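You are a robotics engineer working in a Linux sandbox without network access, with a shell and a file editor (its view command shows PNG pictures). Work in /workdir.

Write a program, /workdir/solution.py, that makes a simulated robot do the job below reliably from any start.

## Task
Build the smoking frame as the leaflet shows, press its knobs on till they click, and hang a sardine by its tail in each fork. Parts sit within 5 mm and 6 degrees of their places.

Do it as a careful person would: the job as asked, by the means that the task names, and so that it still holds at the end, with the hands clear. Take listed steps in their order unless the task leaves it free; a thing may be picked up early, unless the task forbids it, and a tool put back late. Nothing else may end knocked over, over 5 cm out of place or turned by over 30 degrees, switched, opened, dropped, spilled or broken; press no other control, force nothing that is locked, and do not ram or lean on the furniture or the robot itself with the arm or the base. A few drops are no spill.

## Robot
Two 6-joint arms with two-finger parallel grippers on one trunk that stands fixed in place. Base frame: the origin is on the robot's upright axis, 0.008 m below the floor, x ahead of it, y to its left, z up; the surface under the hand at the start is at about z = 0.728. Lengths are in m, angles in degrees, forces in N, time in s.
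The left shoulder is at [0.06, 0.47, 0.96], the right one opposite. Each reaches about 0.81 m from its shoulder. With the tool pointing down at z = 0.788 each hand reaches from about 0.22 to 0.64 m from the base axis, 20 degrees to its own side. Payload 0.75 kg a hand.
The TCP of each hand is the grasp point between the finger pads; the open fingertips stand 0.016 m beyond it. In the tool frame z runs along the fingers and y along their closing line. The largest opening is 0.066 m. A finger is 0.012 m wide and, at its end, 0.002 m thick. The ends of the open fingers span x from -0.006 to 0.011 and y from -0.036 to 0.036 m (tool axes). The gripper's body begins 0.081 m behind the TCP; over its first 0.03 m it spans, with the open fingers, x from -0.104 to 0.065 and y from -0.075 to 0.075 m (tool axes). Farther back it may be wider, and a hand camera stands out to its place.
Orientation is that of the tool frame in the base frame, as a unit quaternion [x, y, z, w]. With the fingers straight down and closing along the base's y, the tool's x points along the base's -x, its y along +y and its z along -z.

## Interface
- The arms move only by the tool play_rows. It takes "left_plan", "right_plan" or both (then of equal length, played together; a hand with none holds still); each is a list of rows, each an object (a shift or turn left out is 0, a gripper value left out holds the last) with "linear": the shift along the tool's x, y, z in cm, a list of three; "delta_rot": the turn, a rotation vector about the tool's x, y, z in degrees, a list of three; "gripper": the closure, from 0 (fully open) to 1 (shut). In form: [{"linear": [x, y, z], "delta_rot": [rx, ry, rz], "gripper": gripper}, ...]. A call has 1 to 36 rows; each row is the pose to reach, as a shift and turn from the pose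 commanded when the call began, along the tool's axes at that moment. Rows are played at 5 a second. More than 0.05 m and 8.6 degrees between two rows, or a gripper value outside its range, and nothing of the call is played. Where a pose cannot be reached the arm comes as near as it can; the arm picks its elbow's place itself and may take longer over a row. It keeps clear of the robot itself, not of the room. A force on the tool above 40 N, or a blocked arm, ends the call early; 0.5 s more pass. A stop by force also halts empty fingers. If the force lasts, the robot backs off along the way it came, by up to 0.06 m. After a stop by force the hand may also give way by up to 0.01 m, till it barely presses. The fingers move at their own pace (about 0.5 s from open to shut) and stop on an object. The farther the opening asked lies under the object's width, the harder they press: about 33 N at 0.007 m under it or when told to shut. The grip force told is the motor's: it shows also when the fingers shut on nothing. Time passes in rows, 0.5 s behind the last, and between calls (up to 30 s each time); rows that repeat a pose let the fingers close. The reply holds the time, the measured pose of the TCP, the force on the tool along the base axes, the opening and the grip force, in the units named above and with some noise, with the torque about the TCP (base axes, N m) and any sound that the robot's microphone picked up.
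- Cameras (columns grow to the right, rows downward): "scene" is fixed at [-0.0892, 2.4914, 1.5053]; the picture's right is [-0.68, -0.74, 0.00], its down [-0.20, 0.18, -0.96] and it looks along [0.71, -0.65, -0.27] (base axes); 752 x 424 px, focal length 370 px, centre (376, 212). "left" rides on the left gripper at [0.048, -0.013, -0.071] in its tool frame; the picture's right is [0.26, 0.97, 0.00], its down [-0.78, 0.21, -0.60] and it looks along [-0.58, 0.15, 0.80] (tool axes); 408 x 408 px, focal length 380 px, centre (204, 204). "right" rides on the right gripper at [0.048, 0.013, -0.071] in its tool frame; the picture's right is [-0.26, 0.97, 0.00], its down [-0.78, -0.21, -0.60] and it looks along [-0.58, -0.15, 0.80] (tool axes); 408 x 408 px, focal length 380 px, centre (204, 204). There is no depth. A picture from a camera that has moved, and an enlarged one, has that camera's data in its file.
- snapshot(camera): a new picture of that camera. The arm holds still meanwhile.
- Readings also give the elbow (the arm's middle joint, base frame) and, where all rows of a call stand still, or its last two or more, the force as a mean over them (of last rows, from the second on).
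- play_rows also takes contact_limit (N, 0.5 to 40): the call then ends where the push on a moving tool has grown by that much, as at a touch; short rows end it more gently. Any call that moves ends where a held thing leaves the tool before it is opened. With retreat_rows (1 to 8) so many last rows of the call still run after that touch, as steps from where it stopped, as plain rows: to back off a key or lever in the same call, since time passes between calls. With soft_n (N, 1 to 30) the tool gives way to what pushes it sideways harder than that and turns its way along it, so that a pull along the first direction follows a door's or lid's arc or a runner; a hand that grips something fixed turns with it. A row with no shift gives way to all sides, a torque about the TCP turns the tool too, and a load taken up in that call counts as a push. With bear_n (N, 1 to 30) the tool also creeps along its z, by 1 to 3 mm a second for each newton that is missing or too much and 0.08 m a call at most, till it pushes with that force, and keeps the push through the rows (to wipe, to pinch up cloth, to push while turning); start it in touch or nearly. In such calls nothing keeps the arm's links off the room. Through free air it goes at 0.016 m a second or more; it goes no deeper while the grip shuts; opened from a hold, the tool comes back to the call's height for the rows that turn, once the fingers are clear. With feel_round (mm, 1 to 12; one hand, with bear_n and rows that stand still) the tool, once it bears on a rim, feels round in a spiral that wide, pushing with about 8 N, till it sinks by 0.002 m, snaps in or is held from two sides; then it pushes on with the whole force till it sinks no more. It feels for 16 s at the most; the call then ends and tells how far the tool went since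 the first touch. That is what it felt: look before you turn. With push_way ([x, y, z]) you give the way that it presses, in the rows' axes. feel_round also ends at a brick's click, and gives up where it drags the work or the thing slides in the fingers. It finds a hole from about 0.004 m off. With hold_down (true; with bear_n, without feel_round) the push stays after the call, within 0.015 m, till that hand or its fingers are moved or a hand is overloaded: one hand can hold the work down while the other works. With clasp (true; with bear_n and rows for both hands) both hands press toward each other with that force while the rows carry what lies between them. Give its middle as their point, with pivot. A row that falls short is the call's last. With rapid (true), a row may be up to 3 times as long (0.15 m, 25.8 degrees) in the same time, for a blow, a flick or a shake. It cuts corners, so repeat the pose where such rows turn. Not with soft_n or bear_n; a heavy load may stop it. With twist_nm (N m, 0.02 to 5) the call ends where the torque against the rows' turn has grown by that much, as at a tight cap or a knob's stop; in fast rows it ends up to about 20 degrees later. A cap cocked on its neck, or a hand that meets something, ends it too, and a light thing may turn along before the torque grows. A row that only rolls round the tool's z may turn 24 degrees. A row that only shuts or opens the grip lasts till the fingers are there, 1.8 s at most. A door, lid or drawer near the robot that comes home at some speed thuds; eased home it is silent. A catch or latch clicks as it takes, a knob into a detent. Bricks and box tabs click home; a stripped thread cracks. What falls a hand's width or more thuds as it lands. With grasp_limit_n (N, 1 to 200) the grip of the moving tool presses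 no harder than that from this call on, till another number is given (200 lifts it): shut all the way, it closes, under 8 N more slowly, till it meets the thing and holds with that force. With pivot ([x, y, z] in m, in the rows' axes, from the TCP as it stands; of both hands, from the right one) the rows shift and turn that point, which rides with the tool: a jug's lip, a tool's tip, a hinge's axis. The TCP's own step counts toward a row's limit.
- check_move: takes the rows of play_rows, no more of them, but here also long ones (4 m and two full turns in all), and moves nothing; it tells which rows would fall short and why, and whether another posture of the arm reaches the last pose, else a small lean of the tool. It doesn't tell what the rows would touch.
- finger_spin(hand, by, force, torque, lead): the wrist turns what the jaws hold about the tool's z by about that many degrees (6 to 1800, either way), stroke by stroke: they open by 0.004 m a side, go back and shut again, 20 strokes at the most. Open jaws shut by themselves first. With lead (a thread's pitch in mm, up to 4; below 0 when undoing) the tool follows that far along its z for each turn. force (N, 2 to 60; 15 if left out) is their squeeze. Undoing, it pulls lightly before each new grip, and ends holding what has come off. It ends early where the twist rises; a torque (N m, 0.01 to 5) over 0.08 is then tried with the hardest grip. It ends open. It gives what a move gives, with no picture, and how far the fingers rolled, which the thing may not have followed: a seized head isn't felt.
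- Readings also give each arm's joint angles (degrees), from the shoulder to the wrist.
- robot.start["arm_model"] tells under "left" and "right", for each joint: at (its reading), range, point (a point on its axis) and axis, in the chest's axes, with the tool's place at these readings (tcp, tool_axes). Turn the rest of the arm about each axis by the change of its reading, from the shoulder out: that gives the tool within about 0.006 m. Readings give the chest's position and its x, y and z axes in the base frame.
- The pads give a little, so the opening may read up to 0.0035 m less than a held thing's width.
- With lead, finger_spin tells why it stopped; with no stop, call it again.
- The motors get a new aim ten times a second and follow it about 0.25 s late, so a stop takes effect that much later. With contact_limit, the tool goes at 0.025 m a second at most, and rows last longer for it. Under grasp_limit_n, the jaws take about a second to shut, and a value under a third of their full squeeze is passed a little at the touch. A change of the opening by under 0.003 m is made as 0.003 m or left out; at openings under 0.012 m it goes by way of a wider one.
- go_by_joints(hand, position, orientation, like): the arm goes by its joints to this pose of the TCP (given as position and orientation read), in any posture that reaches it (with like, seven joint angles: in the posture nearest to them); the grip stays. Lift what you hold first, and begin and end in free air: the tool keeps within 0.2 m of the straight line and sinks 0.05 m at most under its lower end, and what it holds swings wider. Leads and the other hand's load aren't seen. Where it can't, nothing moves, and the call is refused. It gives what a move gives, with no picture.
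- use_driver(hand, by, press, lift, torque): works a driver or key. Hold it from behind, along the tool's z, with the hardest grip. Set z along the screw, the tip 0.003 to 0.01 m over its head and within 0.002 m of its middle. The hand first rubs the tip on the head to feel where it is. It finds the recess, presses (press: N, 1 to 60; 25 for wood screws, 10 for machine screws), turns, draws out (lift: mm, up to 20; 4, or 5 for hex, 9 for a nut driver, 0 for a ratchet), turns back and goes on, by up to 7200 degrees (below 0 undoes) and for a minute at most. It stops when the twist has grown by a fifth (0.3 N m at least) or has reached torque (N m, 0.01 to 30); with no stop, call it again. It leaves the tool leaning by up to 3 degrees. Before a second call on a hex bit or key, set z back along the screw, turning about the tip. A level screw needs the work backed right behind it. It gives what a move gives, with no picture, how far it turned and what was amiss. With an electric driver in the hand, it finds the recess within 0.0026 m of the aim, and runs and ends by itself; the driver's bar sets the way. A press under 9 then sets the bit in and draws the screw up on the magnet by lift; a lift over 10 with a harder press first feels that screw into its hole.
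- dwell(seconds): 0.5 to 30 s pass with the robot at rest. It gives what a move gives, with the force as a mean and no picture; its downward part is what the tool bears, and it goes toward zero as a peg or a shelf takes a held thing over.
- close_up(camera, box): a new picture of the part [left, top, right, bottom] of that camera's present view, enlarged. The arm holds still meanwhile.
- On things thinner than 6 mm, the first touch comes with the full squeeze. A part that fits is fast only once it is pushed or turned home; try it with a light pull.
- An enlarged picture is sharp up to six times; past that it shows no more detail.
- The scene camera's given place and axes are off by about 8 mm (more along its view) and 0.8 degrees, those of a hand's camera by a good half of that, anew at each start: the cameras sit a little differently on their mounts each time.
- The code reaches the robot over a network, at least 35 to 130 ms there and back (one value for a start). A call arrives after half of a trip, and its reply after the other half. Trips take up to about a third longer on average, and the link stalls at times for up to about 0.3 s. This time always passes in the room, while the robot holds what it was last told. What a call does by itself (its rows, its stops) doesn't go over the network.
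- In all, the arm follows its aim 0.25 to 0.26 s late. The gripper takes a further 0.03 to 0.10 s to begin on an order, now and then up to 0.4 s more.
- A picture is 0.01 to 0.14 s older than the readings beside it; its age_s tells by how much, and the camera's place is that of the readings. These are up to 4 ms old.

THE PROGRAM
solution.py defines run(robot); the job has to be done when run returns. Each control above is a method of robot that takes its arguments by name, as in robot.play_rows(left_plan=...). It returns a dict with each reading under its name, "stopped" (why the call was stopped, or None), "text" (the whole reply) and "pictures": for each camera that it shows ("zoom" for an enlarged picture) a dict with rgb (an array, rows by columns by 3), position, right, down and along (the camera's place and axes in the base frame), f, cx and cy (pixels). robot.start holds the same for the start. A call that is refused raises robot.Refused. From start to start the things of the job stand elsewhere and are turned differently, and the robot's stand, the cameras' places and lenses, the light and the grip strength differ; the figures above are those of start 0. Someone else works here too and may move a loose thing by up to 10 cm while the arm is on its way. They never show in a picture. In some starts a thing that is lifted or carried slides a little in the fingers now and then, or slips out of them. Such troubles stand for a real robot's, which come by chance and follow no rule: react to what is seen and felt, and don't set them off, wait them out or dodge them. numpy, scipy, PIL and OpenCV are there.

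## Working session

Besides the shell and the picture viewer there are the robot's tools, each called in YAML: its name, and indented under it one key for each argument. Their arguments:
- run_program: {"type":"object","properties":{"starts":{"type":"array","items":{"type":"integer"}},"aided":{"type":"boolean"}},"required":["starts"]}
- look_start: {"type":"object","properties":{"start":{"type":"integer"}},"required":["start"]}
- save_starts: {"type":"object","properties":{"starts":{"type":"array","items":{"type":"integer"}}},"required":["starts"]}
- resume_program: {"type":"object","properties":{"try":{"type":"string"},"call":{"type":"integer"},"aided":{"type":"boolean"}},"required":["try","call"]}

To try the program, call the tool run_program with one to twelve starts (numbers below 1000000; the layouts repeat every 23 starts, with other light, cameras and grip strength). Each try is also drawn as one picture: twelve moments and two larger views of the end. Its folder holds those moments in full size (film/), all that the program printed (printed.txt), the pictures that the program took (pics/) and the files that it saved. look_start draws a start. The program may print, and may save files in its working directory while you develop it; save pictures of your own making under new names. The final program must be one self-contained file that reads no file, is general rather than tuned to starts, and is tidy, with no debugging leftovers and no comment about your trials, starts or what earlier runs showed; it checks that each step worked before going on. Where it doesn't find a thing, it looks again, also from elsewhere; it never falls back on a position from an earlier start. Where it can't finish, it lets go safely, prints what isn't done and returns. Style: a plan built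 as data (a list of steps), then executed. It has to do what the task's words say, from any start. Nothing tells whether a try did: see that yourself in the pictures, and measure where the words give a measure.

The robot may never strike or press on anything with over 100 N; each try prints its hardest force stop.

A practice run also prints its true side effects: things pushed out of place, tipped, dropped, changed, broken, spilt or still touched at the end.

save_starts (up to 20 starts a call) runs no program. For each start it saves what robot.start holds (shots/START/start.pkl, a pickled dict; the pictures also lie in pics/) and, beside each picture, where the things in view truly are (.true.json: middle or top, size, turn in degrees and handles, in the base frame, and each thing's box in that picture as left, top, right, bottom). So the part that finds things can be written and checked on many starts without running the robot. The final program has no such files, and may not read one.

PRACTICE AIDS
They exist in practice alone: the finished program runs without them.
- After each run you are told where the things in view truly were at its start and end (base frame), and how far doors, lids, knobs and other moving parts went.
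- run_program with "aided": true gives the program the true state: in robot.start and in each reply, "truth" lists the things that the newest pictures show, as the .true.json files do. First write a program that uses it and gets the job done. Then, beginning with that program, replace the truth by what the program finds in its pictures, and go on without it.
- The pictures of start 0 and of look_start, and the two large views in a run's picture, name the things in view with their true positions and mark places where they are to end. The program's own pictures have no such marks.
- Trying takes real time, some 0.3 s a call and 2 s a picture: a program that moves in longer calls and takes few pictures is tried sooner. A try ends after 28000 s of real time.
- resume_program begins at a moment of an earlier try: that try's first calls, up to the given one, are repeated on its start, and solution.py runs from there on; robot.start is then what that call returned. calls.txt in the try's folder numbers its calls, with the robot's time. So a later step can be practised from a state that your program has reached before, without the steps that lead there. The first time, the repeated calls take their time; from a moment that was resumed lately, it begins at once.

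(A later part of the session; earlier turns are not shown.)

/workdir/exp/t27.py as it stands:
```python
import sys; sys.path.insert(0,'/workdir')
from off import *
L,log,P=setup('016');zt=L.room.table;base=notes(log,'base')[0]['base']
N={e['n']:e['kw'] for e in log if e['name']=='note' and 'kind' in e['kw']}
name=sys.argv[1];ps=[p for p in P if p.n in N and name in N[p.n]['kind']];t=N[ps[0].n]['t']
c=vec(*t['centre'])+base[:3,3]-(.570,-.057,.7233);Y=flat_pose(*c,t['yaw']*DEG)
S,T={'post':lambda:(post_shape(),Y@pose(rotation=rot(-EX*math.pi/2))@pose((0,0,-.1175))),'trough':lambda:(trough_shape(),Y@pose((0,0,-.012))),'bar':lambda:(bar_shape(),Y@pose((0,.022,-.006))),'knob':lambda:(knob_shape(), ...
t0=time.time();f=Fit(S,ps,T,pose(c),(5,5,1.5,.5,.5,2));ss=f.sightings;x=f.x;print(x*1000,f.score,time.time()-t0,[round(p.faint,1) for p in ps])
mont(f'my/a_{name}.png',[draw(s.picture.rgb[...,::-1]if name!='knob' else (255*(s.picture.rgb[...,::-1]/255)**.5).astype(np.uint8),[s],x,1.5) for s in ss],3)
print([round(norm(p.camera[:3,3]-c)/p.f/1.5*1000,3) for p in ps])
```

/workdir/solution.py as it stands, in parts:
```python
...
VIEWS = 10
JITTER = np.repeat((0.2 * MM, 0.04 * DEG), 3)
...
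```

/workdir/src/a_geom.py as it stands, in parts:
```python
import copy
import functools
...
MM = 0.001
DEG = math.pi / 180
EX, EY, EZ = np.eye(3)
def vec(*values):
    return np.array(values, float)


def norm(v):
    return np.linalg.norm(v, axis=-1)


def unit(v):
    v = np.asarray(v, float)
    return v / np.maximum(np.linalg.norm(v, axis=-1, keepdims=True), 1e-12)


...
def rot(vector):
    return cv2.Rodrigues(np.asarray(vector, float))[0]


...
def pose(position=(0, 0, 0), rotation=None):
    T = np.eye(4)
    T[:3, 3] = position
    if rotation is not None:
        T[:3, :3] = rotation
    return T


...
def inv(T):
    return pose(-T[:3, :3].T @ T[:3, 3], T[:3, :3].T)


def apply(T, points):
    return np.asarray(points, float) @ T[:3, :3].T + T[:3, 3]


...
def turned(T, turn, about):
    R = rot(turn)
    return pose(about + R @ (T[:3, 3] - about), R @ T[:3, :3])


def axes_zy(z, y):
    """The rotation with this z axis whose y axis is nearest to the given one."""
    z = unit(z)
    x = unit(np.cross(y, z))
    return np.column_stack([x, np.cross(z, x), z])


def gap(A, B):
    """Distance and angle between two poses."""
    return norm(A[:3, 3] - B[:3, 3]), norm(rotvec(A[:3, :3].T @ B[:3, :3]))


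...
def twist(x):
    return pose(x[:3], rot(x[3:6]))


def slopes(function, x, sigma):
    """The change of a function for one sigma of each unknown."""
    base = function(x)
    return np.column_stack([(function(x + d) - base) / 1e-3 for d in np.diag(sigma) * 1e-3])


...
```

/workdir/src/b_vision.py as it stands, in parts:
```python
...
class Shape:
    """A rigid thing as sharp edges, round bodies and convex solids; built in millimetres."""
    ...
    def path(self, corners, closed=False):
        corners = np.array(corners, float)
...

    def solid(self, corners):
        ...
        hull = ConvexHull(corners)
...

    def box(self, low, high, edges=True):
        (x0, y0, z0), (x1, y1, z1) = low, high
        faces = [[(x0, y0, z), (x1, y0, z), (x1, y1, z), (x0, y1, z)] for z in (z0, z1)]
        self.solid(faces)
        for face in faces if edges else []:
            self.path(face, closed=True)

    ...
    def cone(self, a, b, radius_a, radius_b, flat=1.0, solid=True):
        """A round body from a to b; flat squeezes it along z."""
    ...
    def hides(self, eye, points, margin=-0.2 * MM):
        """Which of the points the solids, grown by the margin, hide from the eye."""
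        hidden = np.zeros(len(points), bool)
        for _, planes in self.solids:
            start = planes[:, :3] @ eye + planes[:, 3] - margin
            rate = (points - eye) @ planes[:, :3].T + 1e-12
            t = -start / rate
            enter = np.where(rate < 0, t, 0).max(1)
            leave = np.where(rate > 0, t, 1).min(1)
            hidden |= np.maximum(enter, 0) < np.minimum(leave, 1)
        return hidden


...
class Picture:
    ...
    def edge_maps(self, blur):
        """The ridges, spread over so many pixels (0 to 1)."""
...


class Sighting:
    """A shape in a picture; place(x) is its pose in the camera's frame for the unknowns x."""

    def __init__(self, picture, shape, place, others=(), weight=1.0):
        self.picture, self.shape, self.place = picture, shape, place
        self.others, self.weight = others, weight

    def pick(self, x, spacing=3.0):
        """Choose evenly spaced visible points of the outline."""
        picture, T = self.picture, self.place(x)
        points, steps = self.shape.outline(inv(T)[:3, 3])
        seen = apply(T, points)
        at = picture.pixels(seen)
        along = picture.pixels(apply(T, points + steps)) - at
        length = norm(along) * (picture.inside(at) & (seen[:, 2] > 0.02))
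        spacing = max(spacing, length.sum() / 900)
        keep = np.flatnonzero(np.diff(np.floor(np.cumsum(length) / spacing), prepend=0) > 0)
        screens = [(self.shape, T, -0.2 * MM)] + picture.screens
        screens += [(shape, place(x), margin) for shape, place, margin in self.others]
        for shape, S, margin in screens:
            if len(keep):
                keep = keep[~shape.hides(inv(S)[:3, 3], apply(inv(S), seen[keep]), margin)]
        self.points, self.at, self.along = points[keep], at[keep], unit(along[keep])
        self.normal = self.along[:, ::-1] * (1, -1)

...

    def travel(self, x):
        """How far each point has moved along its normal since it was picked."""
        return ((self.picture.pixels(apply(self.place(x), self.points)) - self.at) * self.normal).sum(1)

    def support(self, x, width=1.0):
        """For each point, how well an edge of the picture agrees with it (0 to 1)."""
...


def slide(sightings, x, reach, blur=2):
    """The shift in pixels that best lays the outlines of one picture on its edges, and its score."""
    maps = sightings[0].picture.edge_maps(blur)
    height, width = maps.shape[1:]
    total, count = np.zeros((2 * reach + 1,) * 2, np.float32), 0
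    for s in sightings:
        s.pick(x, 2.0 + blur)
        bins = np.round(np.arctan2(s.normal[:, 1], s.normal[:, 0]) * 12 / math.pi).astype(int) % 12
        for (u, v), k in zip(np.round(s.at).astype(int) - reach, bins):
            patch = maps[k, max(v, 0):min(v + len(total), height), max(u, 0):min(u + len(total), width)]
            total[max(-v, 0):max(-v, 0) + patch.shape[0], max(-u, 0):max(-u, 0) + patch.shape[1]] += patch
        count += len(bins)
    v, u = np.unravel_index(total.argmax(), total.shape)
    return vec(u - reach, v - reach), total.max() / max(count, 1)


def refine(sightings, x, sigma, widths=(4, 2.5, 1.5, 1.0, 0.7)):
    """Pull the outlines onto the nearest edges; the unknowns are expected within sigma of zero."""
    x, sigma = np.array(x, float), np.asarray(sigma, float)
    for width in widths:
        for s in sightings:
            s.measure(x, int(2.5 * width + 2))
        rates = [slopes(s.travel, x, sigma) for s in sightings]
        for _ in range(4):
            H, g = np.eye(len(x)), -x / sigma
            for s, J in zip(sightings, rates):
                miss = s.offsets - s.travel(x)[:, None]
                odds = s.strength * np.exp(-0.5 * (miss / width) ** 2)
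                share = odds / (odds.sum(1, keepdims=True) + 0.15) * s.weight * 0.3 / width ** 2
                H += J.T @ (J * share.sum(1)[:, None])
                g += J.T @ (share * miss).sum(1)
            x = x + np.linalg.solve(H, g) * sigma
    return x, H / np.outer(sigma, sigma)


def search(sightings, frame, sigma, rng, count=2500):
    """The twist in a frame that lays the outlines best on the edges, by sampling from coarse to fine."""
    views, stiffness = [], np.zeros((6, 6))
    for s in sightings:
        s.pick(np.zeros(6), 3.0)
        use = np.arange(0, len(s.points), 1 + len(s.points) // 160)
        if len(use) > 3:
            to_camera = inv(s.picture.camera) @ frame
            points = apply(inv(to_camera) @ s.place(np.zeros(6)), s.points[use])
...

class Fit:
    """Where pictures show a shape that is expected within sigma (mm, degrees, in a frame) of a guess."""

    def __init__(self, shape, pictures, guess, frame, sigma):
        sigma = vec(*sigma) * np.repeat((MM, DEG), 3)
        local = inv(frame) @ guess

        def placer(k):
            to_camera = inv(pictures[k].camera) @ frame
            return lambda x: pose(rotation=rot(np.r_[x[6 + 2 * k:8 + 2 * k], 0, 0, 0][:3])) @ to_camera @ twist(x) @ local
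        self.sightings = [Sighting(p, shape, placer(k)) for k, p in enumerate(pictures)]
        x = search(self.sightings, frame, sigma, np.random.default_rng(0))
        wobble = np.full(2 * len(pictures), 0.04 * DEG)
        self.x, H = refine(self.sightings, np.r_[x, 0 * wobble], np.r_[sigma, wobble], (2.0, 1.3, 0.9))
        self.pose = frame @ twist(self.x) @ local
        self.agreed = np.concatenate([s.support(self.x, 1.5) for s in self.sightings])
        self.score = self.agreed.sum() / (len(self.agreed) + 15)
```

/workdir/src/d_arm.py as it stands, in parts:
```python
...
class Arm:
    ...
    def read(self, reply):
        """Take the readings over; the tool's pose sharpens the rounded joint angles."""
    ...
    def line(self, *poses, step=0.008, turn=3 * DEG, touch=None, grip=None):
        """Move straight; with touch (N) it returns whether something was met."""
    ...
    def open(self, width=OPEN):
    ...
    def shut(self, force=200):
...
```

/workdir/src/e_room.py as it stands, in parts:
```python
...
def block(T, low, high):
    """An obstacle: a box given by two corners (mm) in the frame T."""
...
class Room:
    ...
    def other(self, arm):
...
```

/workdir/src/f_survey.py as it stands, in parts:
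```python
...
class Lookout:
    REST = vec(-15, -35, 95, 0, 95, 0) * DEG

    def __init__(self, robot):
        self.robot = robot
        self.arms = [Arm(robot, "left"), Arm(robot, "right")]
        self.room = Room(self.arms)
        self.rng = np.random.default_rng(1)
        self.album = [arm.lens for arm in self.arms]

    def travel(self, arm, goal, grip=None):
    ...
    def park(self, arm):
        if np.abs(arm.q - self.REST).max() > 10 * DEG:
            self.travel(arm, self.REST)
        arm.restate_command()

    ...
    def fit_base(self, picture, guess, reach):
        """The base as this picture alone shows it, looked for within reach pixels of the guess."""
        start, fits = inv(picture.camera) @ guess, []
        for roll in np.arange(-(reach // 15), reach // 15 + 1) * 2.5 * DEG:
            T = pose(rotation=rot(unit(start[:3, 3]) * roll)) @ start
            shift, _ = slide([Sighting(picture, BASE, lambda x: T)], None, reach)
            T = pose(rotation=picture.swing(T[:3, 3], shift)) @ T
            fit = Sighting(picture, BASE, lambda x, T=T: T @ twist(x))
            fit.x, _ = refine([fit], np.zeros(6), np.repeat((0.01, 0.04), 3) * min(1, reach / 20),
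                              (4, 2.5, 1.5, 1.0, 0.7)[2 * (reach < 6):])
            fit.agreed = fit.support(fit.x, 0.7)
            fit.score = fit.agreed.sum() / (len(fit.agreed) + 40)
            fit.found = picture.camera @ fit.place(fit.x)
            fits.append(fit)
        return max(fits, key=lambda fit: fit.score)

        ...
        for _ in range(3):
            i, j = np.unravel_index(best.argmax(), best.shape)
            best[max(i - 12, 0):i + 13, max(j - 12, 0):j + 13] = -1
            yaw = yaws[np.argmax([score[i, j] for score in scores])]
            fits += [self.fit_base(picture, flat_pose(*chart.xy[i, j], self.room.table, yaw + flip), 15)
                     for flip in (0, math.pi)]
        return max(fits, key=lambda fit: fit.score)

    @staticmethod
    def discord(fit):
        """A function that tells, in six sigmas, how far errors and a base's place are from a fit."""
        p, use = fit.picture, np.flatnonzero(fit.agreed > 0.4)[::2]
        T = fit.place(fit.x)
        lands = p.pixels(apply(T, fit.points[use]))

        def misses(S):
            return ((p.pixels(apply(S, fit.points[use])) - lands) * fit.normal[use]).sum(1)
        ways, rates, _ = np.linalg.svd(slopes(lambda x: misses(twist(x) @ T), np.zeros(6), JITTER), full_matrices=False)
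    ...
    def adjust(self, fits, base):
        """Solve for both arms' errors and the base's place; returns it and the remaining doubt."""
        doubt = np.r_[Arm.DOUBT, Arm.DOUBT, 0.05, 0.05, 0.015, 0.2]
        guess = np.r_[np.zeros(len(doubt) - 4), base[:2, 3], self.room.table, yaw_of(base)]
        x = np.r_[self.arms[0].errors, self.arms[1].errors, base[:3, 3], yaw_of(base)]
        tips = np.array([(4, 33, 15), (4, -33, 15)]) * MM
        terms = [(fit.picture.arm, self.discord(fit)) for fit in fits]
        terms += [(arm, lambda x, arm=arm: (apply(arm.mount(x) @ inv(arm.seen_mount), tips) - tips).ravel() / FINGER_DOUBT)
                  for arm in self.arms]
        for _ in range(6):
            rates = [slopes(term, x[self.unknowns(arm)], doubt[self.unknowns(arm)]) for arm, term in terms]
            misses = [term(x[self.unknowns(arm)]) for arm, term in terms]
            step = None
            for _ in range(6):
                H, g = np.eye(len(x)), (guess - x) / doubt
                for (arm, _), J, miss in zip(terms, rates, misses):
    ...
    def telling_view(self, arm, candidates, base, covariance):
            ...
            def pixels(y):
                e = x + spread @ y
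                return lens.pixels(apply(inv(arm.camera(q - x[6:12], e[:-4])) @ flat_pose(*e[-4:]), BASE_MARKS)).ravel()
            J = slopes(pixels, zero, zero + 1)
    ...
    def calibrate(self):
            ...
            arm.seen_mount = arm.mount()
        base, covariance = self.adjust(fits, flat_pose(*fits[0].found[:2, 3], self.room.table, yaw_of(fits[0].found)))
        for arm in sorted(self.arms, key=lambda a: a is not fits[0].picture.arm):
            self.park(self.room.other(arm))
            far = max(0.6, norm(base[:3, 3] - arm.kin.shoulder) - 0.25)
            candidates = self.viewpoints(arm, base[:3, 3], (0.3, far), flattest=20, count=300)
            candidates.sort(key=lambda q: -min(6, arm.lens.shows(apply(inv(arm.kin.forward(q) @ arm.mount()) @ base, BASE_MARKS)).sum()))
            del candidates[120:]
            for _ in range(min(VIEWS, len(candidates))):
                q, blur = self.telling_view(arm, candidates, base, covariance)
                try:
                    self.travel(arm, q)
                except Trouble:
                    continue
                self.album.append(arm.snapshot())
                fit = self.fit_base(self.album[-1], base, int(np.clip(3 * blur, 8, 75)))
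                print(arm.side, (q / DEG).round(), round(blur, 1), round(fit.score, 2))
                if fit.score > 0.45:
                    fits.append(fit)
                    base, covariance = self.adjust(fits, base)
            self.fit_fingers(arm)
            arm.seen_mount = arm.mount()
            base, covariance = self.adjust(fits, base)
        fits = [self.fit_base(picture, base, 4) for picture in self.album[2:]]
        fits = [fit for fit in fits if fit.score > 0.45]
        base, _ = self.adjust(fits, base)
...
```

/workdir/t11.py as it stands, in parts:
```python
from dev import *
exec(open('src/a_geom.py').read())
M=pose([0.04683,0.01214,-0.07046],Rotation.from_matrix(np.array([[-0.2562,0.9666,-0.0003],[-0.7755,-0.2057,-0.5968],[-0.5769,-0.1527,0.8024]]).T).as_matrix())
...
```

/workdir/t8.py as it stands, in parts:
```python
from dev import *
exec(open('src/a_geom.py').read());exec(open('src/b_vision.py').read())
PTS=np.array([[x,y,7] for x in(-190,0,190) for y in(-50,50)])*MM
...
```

```bash
cd /workdir && cat > src/c_parts.py <<'E'


# ---------------------------------------------------------------------------
# The kinds of things and the ways to grip them, in millimetres
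# ---------------------------------------------------------------------------

SOCKET_X, SOCKET_Y, SOCKET_TOP, PLATE_TOP = 190.0, 32.0, 36.6, 7.0
SEAT_X, SEAT_Y = 86.0, -10.5
POST_LENGTH, COLLAR, BAR_HEIGHT, KNOB_HEIGHT, TROUGH_HEIGHT = 235.0, 210.0, 8.0, 31.0, 24.0
FORKS = (-145, -87, -29, 29, 87, 145)
NECK = 63.4
GIRTH = [(-93.5, 2), (-88, 6.7), (-78, 11.3), (-62, 15.1), (-44, 17.3), (-26, 17.7), (-8, 17.1),
         (12, 14.8), (32, 10.9), (48, 7.2), (NECK, 3.4)]
CORNERS = ((1, 1), (-1, 1), (-1, -1), (1, -1))


def rounded(half_x, half_y, radius, z):
    return [(x * (half_x - radius) + radius * math.cos(a), y * (half_y - radius) + radius * math.sin(a), z)
            for k, (x, y) in enumerate(CORNERS) for a in (k + np.linspace(0, 1, 5)) * math.pi / 2]


def base_shape():
    """Origin under the plate's middle; x runs along it and the sockets stand on the +y side."""
    s = Shape()
    s.box((-209.4, -54.4, 0), (209.4, 54.4, PLATE_TOP))
    s.path([(x * 209.4, y * 54.4, PLATE_TOP) for x, y in CORNERS], closed=True)
    for side in (1, -1):
        s.turned([(11, PLATE_TOP), (11, SOCKET_TOP), (7.4, SOCKET_TOP)], range(3), at=(side * SOCKET_X, SOCKET_Y))
        rim = [[(side * SEAT_X + x * half_x, SEAT_Y + y * half_y, PLATE_TOP + rise) for x, y in CORNERS]
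               for half_x, half_y, rise in ((82, 29.2, 0), (83.8, 30.8, 6), (83.8, 30.8, 0))]
        for loop in rim:
            s.path(loop, closed=True)
        for k in range(4):
            s.solid([loop[j] for loop in rim for j in (k - 1, k)])
    return s


def post_shape():
    """Origin under the foot; z runs up to the pin."""
    s = Shape()
    s.turned([(4.9, 0), (6, 1.7), (6, COLLAR - 4), (10, COLLAR - 4), (10, COLLAR), (4, COLLAR),
              (4, POST_LENGTH - 4.4), (1.6, POST_LENGTH)], rings=(0, 3, 4, 7))
    return s


def knob_shape():
    """Origin under the hole; z runs up to the head."""
    s = Shape()
    s.turned([(12, 0), (12, 18), (14, 21), (14, 27), (10, KNOB_HEIGHT)], rings=(0, 2, 3, 4))
    return s


def trough_shape():
    """Origin under its middle; x runs along it."""
    s = Shape()
    s.path(rounded(80, 27, 6, TROUGH_HEIGHT), closed=True)
    s.path(rounded(78.8, 25.8, 5, TROUGH_HEIGHT), closed=True)
    s.solid(rounded(80, 27, 6, TROUGH_HEIGHT)[::2] + rounded(78, 25, 6, 0)[::2])
    return s


def bar_shape():
    """Origin under the middle of the line through the eyes; the forks point to -y."""
    s = Shape()
    s.box((-181, -8, 0), (181, 8, BAR_HEIGHT))
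    for y, z in itertools.product((-8, 8), (0, BAR_HEIGHT)):
        s.path([(-181, y, z), (181, y, z)])
    for x in (-SOCKET_X, SOCKET_X):
        s.turned([(4.4, 0), (12, 0), (12, BAR_HEIGHT), (4.4, BAR_HEIGHT)], range(4), at=(x, 0))
    for x, side in itertools.product(FORKS, (1, -1)):
        s.cone((x + side * 7.4, -8, 4.5), (x + side * 7.4, -44, 8.3), 1.8, 1.8, solid=False)
        s.cone((x + side * 7.4, -44, 8.3), (x + side * 12.8, -55, 9.6), 1.8, 1.8, solid=False)
    return s


def sardine_shape():
    """Origin in its middle; x runs to the tail and z through its flanks."""
    s = Shape()
    for (a, radius_a), (b, radius_b) in zip(GIRTH, GIRTH[1:]):
        s.cone((a, 0, 0), (b, 0, 0), radius_a, radius_b, flat=0.53)
    s.path([(NECK, 3.4, 0), (93.5, 17.3, 0), (80, 0, 0), (93.5, -17.3, 0), (NECK, -3.4, 0)])
    return s


def finger_shape(side):
    """One finger in the tool's frame, with the gripper shut."""
    s = Shape()
    tip = np.array([(8.2, 1.5, 16), (8.2, 0, 16), (-1.9, 0, 16), (-1.9, 1.5, 16)]) * (1, side, 1)
    waist = np.array([(17.5, 24, -33), (17.5, 5, -33), (-19.8, 5, -33), (-19.8, 24, -33)]) * (1, side, 1)
    root = np.array([(x, y, z) for x in (29, -30) for y in (7.5, 28) for z in (-50, -66)]) * (1, side, 1)
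    s.solid([tip, waist])
    s.solid(np.vstack([waist, root]))
    s.path([(tip[0] + waist[0]) / 2, tip[0], tip[1], tip[2], waist[2]])
    return s


def hand_shape():
    """The gripper without its fingers, in the tool's frame."""
    s = Shape()
    for low, high in (((-33, -76, -118), (30, 76, -81)), ((-22, -62, -81), (20, 62, -62)),
                      ((-104, -26, -150), (-55, 26, -84)), ((25, -28, -100), (66, 28, -66)),
                      ((-58, -40, -230), (40, 40, -118))):
        s.box(low, high)
    return s


Grip = collections.namedtuple("Grip", "tool width opening cost")


def grips(point, way, across, width, depth, leans, room=10, cost=0.0):
    """Grips on a point from a way that leans about the closing line; the tips pass it by depth."""
    return [Grip(pose(vec(*point) * MM, axes_zy(rot(across * lean * DEG) @ way, across * flip))
                 @ pose(vec(-2.5, 0, depth - 16) * MM),
                 width * MM, min(width + 2 * room, 66) * MM, cost + (lean / 45) ** 2)
            for lean in leans for flip in (1, -1)]


def both_ways(*values):
    return sorted({sign * value for value in values for sign in (1, -1)})


def post_grips():
    turns = [rot(EZ * a * DEG) for a in range(0, 360, 20)]
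    return [grip for R in turns for z, cost in ((120, 0), (145, 1), (90, 1.5))
            for grip in grips((0, 0, z), -R[:, 0], R[:, 1], 12, 8, both_ways(0, 15, 30, 42), cost=cost)]


def knob_grips():
    turns = [rot(EZ * a * DEG) for a in range(0, 180, 15)]
    return [grip for R in turns
            for grip in grips((0, 0, 24), -EZ, R[:, 1], 28, 10, both_ways(0, 15, 30, 40, 50, 70, 90), room=8)]


def trough_grips():
    found = [grip for x in both_ways(0, 20, 40)
             for grip in grips((x, 0, 18), -EZ, EY, 54, 6, both_ways(0, 15, 30, 40, 48), cost=(x / 20) ** 2)]
    return found


def bar_grips():
    found = grips((0, 0, 4), -EZ, EY, 16, 5, both_ways(0, 15, 30, 40), room=7)
    for x in FORKS[2:4]:
        found += grips((x, -19, 5.6), -EZ, EX, 18.4, 6, both_ways(0, 15, 30, 42), room=6, cost=2)
    return found


def sardine_grips():
    return [grip for way in (EZ, -EZ) for x, cost in ((-20, 0), (-35, 0.5), (0, 1))
            for grip in grips((x, 0, 0), way, EY, 2 * np.interp(x, *zip(*GIRTH)), 5.5,
                              both_ways(0, 10, 20, 30, 42), room=7, cost=cost)]


def beads(a, b, radius):
    """Balls along a line."""
    return [(*p, radius) for p in np.linspace(a, b, 2 + int(norm(vec(*a) - b) / max(1.5 * radius, 12)))]


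class Kind:
    """Boxes cover a thing as an obstacle and balls as a load; squeeze is the grip it bears (N)."""

    def __init__(self, name, shape, boxes, balls=(), grips=(), squeeze=200):
        self.name, self.shape, self.boxes, self.grips, self.squeeze = name, shape, boxes, grips, squeeze
        self.balls = np.array(balls, float).reshape(-1, 4) * MM


BASE = Kind("base", base_shape(),
            [((-210, -55, 0), (210, 55, PLATE_TOP))]
            + [((x - 11, SOCKET_Y - 11, 0), (x + 11, SOCKET_Y + 11, SOCKET_TOP)) for x in both_ways(SOCKET_X)],
            [(x, y, PLATE_TOP, 0) for x in (-210, 210) for y in (-55, 55)] + [(0, 0, PLATE_TOP, 0)]
            + [(x, SOCKET_Y, SOCKET_TOP - 11, 11) for x in both_ways(SOCKET_X)])
POST = Kind("post", post_shape(),
            [((-6, -6, 0), (6, 6, POST_LENGTH)), ((-10, -10, COLLAR - 4), (10, 10, COLLAR))],
            beads((0, 0, 6), (0, 0, POST_LENGTH - 6), 6) + [(0, 0, COLLAR - 2, 10)], post_grips())
TROUGH = Kind("trough", trough_shape(), [((-80, -27, 0), (80, 27, TROUGH_HEIGHT))],
              beads((-69, -16, 12), (69, -16, 12), 13) + beads((-69, 16, 12), (69, 16, 12), 13), trough_grips())
BAR = Kind("fork bar", bar_shape(),
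           [((-202, -12, 0), (202, 12, BAR_HEIGHT))] + [((x - 14, -56, 2), (x + 14, 0, 11)) for x in FORKS],
           beads((-194, 0, 5), (194, 0, 5), 8) + [(x + d, -50, 8, 6) for x in FORKS for d in (-10, 10)], bar_grips())
KNOB = Kind("knob", knob_shape(), [((-14, -14, 0), (14, 14, KNOB_HEIGHT))],
            [(0, 0, 12, 14), (0, 0, 20, 15)], knob_grips())
SARDINE = Kind("sardine", sardine_shape(),
               [((-94, -18, -9), (20, 18, 9)), ((20, -14, -7), (70, 14, 7)), ((70, -18, -2), (94, 18, 2))],
               [(x, y, 0, 9) for x in range(-60, 21, 20) for y in (-8, 8)] + [(-82, 0, 0, 9), (40, 0, 0, 8)]
               + [(NECK, 0, 0, 4), (91, -15, 0, 3), (91, 15, 0, 3)], sardine_grips(), squeeze=6.5)
CRADLE = Kind("cradle", Shape(), [((-80, -22, 0), (80, 22, 5))] + [((x - 7, -13, 0), (x + 7, 13, 18)) for x in (-68, 68)])
REST = Kind("bar rest", Shape(), [((-124, -8, 0), (124, 8, 5))] + [((x - 9, -18, 0), (x + 9, 18, 14)) for x in (-115, 115)])
BOARD = Kind("board", Shape(), [((-104, -104, 0), (104, 104, 10))])
LEAFLET = Kind("leaflet", Shape(), [((-215, -100, 0), (215, 100, 270))])

HAND = hand_shape()
FINGERS = {side: finger_shape(side) for side in (1, -1)}
FINGER_INSIDE = [(6.8, 0.3, 14.5), (-1, 0, 14.5), (3, 0, 14.5), (-4.5, 1.2, 4), (-10, 2.7, -11), (10, 4.5, 6), (13, 11.5, -9)]
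FINGER_OUTSIDE = [(7.5, -1, 18), (-2.8, -1, 17), (3, -1, 17.5), (-7.8, 0.5, 4), (-13.3, 2, -11), (12, 7.5, 6), (15, 14.5, -9)]


class Thing:
    def __init__(self, kind, where):
        self.kind, self.pose = kind, where
        self.fitted = False
        self.grip = None

    def blocks(self):
        return [block(self.pose, low, high) for low, high in self.kind.boxes]

    def balls(self, where=None):
        balls = self.kind.balls
        return np.column_stack([apply(self.pose if where is None else where, balls[:, :3]), balls[:, 3]])

    def load(self):
        return self.balls(inv(self.grip.tool))

    def point(self, x, y, z):
        return apply(self.pose, vec(x, y, z) * MM)

    @property
    def middle(self):
        return self.balls()[:, :3].mean(0)
E
python3 - <<'E'
s=open('src/a_geom.py').read()
open('src/a_geom.py','w').write(s.replace('import copy','import collections\nimport copy'))
s=open('src/b_vision.py').read()
a=s.index('    def box(self');b=s.index('    @staticmethod\n    def circle')
s=s[:a]+'''    def box(self, low, high):
        self.solid(list(itertools.product(*zip(low, high))))

'''+s[b:]
s=s.replace('''        hidden = np.zeros(len(points), bool)
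        for _, planes in self.solids:
''','''        hidden, rays = np.zeros(len(points), bool), unit(points - eye)
        for corners, planes in self.solids:
            toward = unit(corners.mean(0) - eye)
            if (rays @ toward).max() < (unit(corners - eye) @ toward).min() - 0.002:
                continue
''')
s=s.replace('''    def __init__(self, picture, shape, place, others=(), weight=1.0):
        self.picture, self.shape, self.place = picture, shape, place
        self.others, self.weight = others, weight
''','''    def __init__(self, picture, shape, place, others=()):
        self.picture, self.shape, self.place = picture, shape, place
        self.screens = picture.screens + [(other, inv(picture.camera) @ T, 0.6 * MM) for other, T in others]
''').replace('''        screens = [(self.shape, T, -0.2 * MM)] + picture.screens
        screens += [(shape, place(x), margin) for shape, place, margin in self.others]
        for shape, S, margin in screens:
''','''        for shape, S, margin in [(self.shape, T, -0.2 * MM)] + self.screens:
''').replace(" * s.weight * 0.3"," * 0.3")
a=s.index('def search(')
s=s[:a]+'''class Fit:
    """Where pictures show a shape that is expected within sigma (mm, degrees, in a frame) of a guess.

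    The unknowns are a twist in that frame and a slight turn of the camera at each of its stands.
    """

    WOBBLE = 0.08 * DEG

    def __init__(self, shape, pictures, guess, frame, sigma, others=(), wobble=WOBBLE):
        self.frame, self.local, self.wobble = frame, inv(frame) @ guess, wobble
        self.sigma = np.maximum(sigma, 0.01) * np.repeat((MM, DEG), 3)
        first = [next(k for k, other in enumerate(pictures) if max(gap(other.camera, p.camera)) < 0.003) for p in pictures]
        self.stands = dict(zip(pictures, np.unique(first, return_inverse=True)[1]))
        self.sightings = [Sighting(p, shape, functools.partial(self.place, p, inv(p.camera)), others) for p in pictures]
        self.x = np.zeros(6 + 2 * len(set(first)))
        self.search()
        self.x, _ = refine(self.sightings, self.x, np.r_[self.sigma, np.full(len(self.x) - 6, wobble)], (2.0, 1.3, 0.9))
        self.pose = frame @ twist(self.x) @ self.local
        agreed = [s.support(self.x, 1.5) for s in self.sightings]
        self.scores = [a.sum() / (len(a) + 10) for a in agreed]
        self.score = sum(a.sum() for a in agreed) / (sum(map(len, agreed)) + 15)

    def turn(self, picture, x):
        k = 6 + 2 * self.stands[picture]
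        return pose(rotation=rot((x[k], x[k + 1], 0)))

    def place(self, picture, to_camera, x):
        return self.turn(picture, x) @ to_camera @ self.frame @ twist(x) @ self.local

    def steady_cameras(self):
        """Turn the pictures' cameras as found, so that other things are measured against this one."""
        for picture in self.stands:
            picture.camera = picture.camera @ inv(self.turn(picture, self.x))

    def search(self, count=2500):
        """Sample twists from coarse to fine for the one that lays the outlines best on the edges."""
        rng, sigma = np.random.default_rng(0), self.sigma
        views, stiffness = [], np.zeros((6, 6))
        for s in self.sightings:
            s.pick(self.x)
            use = np.arange(0, len(s.points), 1 + len(s.points) // 160)
            if len(use) > 3:
                points = apply(self.local, s.points[use])
                views.append((s.picture, inv(s.picture.camera) @ self.frame, points, s.directions()[use]))
                J = slopes(lambda x: apply(twist(x), points).ravel(), np.zeros(6), sigma)
                stiffness += J.T @ J / len(points) / len(self.sightings)

        def agreement(picture, edges, seen, directions):
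            u, v = np.moveaxis(np.clip(picture.pixels(seen) + 0.5, 0, picture.size - 1).astype(int), -1, 0)
            return edges[directions, v, u].sum(1)

        samples = rng.normal(size=(2 * count, 6)) * rng.uniform(0.2, 1.8, (2 * count, 1))
        coarsest = np.clip(0.22 * math.sqrt(np.linalg.eigvalsh(stiffness)[-1]), 0.8 * MM, 4 * MM)
        for blur in np.geomspace(coarsest, 0.5 * MM, 3):
            maps = [p.edge_maps(max(1, round(blur * p.f / apply(T, points)[:, 2].mean()))) for p, T, points, _ in views]
            stray = np.linalg.cholesky(np.linalg.inv(stiffness / blur ** 2 + 4 * np.eye(6)))
            for _ in range(3):
                turns = Rotation.from_rotvec(samples[:, 3:] * sigma[3:]).as_matrix()
                scores = -0.5 * (samples ** 2).sum(1)
                for (p, T, points, directions), edges in zip(views, maps):
                    seen = points @ (T[:3, :3] @ turns).transpose(0, 2, 1) + apply(T, samples[:, :3] * sigma[:3])[:, None]
                    scores += agreement(p, edges, seen, directions)
                elite = samples[np.argsort(-scores)[:count // 25]]
                steps = rng.normal(size=(count, 6)) * np.where(rng.random((count, 6)) < 0.12, 4, 0.6)
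                samples = np.vstack([elite, np.repeat(elite, 25, 0) + steps @ stray.T])
        self.x[:6] = samples[0] * sigma
        wobbles = np.array(list(itertools.product(np.linspace(-3, 3, 25), repeat=2)))
        turns = Rotation.from_rotvec(np.pad(wobbles, ((0, 0), (0, 1))) * self.wobble).as_matrix()
        for stand in set(self.stands.values()):
            scores = -1.5 * (wobbles ** 2).sum(1)
            for (p, T, points, directions), edges in zip(views, maps):
                if self.stands[p] == stand:
                    scores += agreement(p, edges, apply(T @ twist(self.x), points) @ turns.transpose(0, 2, 1), directions)
            self.x[6 + 2 * stand:8 + 2 * stand] = wobbles[scores.argmax()] * self.wobble
'''
s=s.replace('''    def travel(self, x):''','''    def directions(self):
        """Which of the twelve edge maps belongs to each point."""
        return np.round(np.arctan2(self.normal[:, 1], self.normal[:, 0]) * 12 / math.pi).astype(int) % 12

    def travel(self, x):''').replace("bins = np.round(np.arctan2(s.normal[:, 1], s.normal[:, 0]) * 12 / math.pi).astype(int) % 12\n        for (u","bins = s.directions()\n        for (u")
open('src/b_vision.py','w').write(s)
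s=open('src/f_survey.py').read()
s=s.replace("(picture, BASE, ","(picture, BASE.shape, ").replace("BASE_MARKS","BASE.balls[:, :3]").replace("JITTER","Lookout.JITTER").replace("FINGER_DOUBT","(0.3 * MM)").replace("min(VIEWS,","min(self.VIEWS,")
s=s.replace("    REST = vec(-15, -35, 95, 0, 95, 0) * DEG\n","    PARKED = vec(-15, -35, 95, 0, 95, 0) * DEG\n    JITTER = np.repeat((0.2 * MM, 0.04 * DEG), 3)\n    VIEWS = 10\n").replace("self.REST","self.PARKED")
s=s.replace("                print(arm.side, (q / DEG).round(), round(blur, 1), round(fit.score, 2))\n","")
open('src/f_survey.py','w').write(s)
E
sed -i 's/(BASE,base)/(BASE.shape,base)/; s/print(x\*1000,f.score,time.time()-t0,.*/print((x*1000).round(1),np.round(f.scores,2),round(time.time()-t0,1))/' exp/t27.py;  for n in post trough bar knob sardine base; do python3 exp/t27.py $n | head -1 | cut -c1-200; done
python3 - <<'E'
import pickle
S=pickle.load(open('/workdir/my/starts.pkl','rb'))
print({t['name'] for T in S.values() for t in T})
print([ (k,t['centre'],t['size'],t['yaw']) for k in (8,1,7,2) for t in S[k] if 'leaf' in t['name'] or 'board' in t['name']])
E
```

```text
[-0.8 -0.2 -0.   0.4 -0.   5.2 -0.6  1.4  0.6  1.   2.2 -2.2] [0.87 0.82 0.86 0.82 0.81 0.75] 1.5
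[-0.3 -1.3 -1.4  1.8  4.6 -2.1  0.4 -0.7  0.3 -0.  -0.7  0.2] [0.82 0.83 0.88 0.86 0.92 0.93] 1.6
[ -0.6  -0.3  -0.5   0.2 -19.3   2.8   0.3   2.    0.4  -1.3   2.3  -0.9] [0.78 0.82 0.78 0.77 0.8  0.75 0.77 0.78 0.74] 2.6
[-0.8 -1.  -0.5 -0.8 -0.1  3.8  0.3  0.4 -0.7  1.5  1.  -0.8] [0.73 0.88 0.79] 0.9
[ -2.3  -0.5   1.   16.1 -34.9   1.3   0.8  -1.9   0.1   0.4] [0.86 0.85 0.71 0.8 ] 0.9
[ 0.4 -0.7 -0.5  0.7  0.1 -4.7  1.2  0.2 -0.2  0.5 -0.9  0.8] [0.73 0.82 0.88] 0.9
{'bar rest', 'fork bar', 'drip trough', 'frame base', 'lock knob', 'leaflet', 'brined sardine', 'frame post', 'post cradle', 'brining board'}
[(7, [0.495, -0.464, 0.716], [0.205, 0.195, 0.01], -73.0), (2, [0.54, 0.484, 0.729], [0.205, 0.195, 0.01], -93.0)]
```

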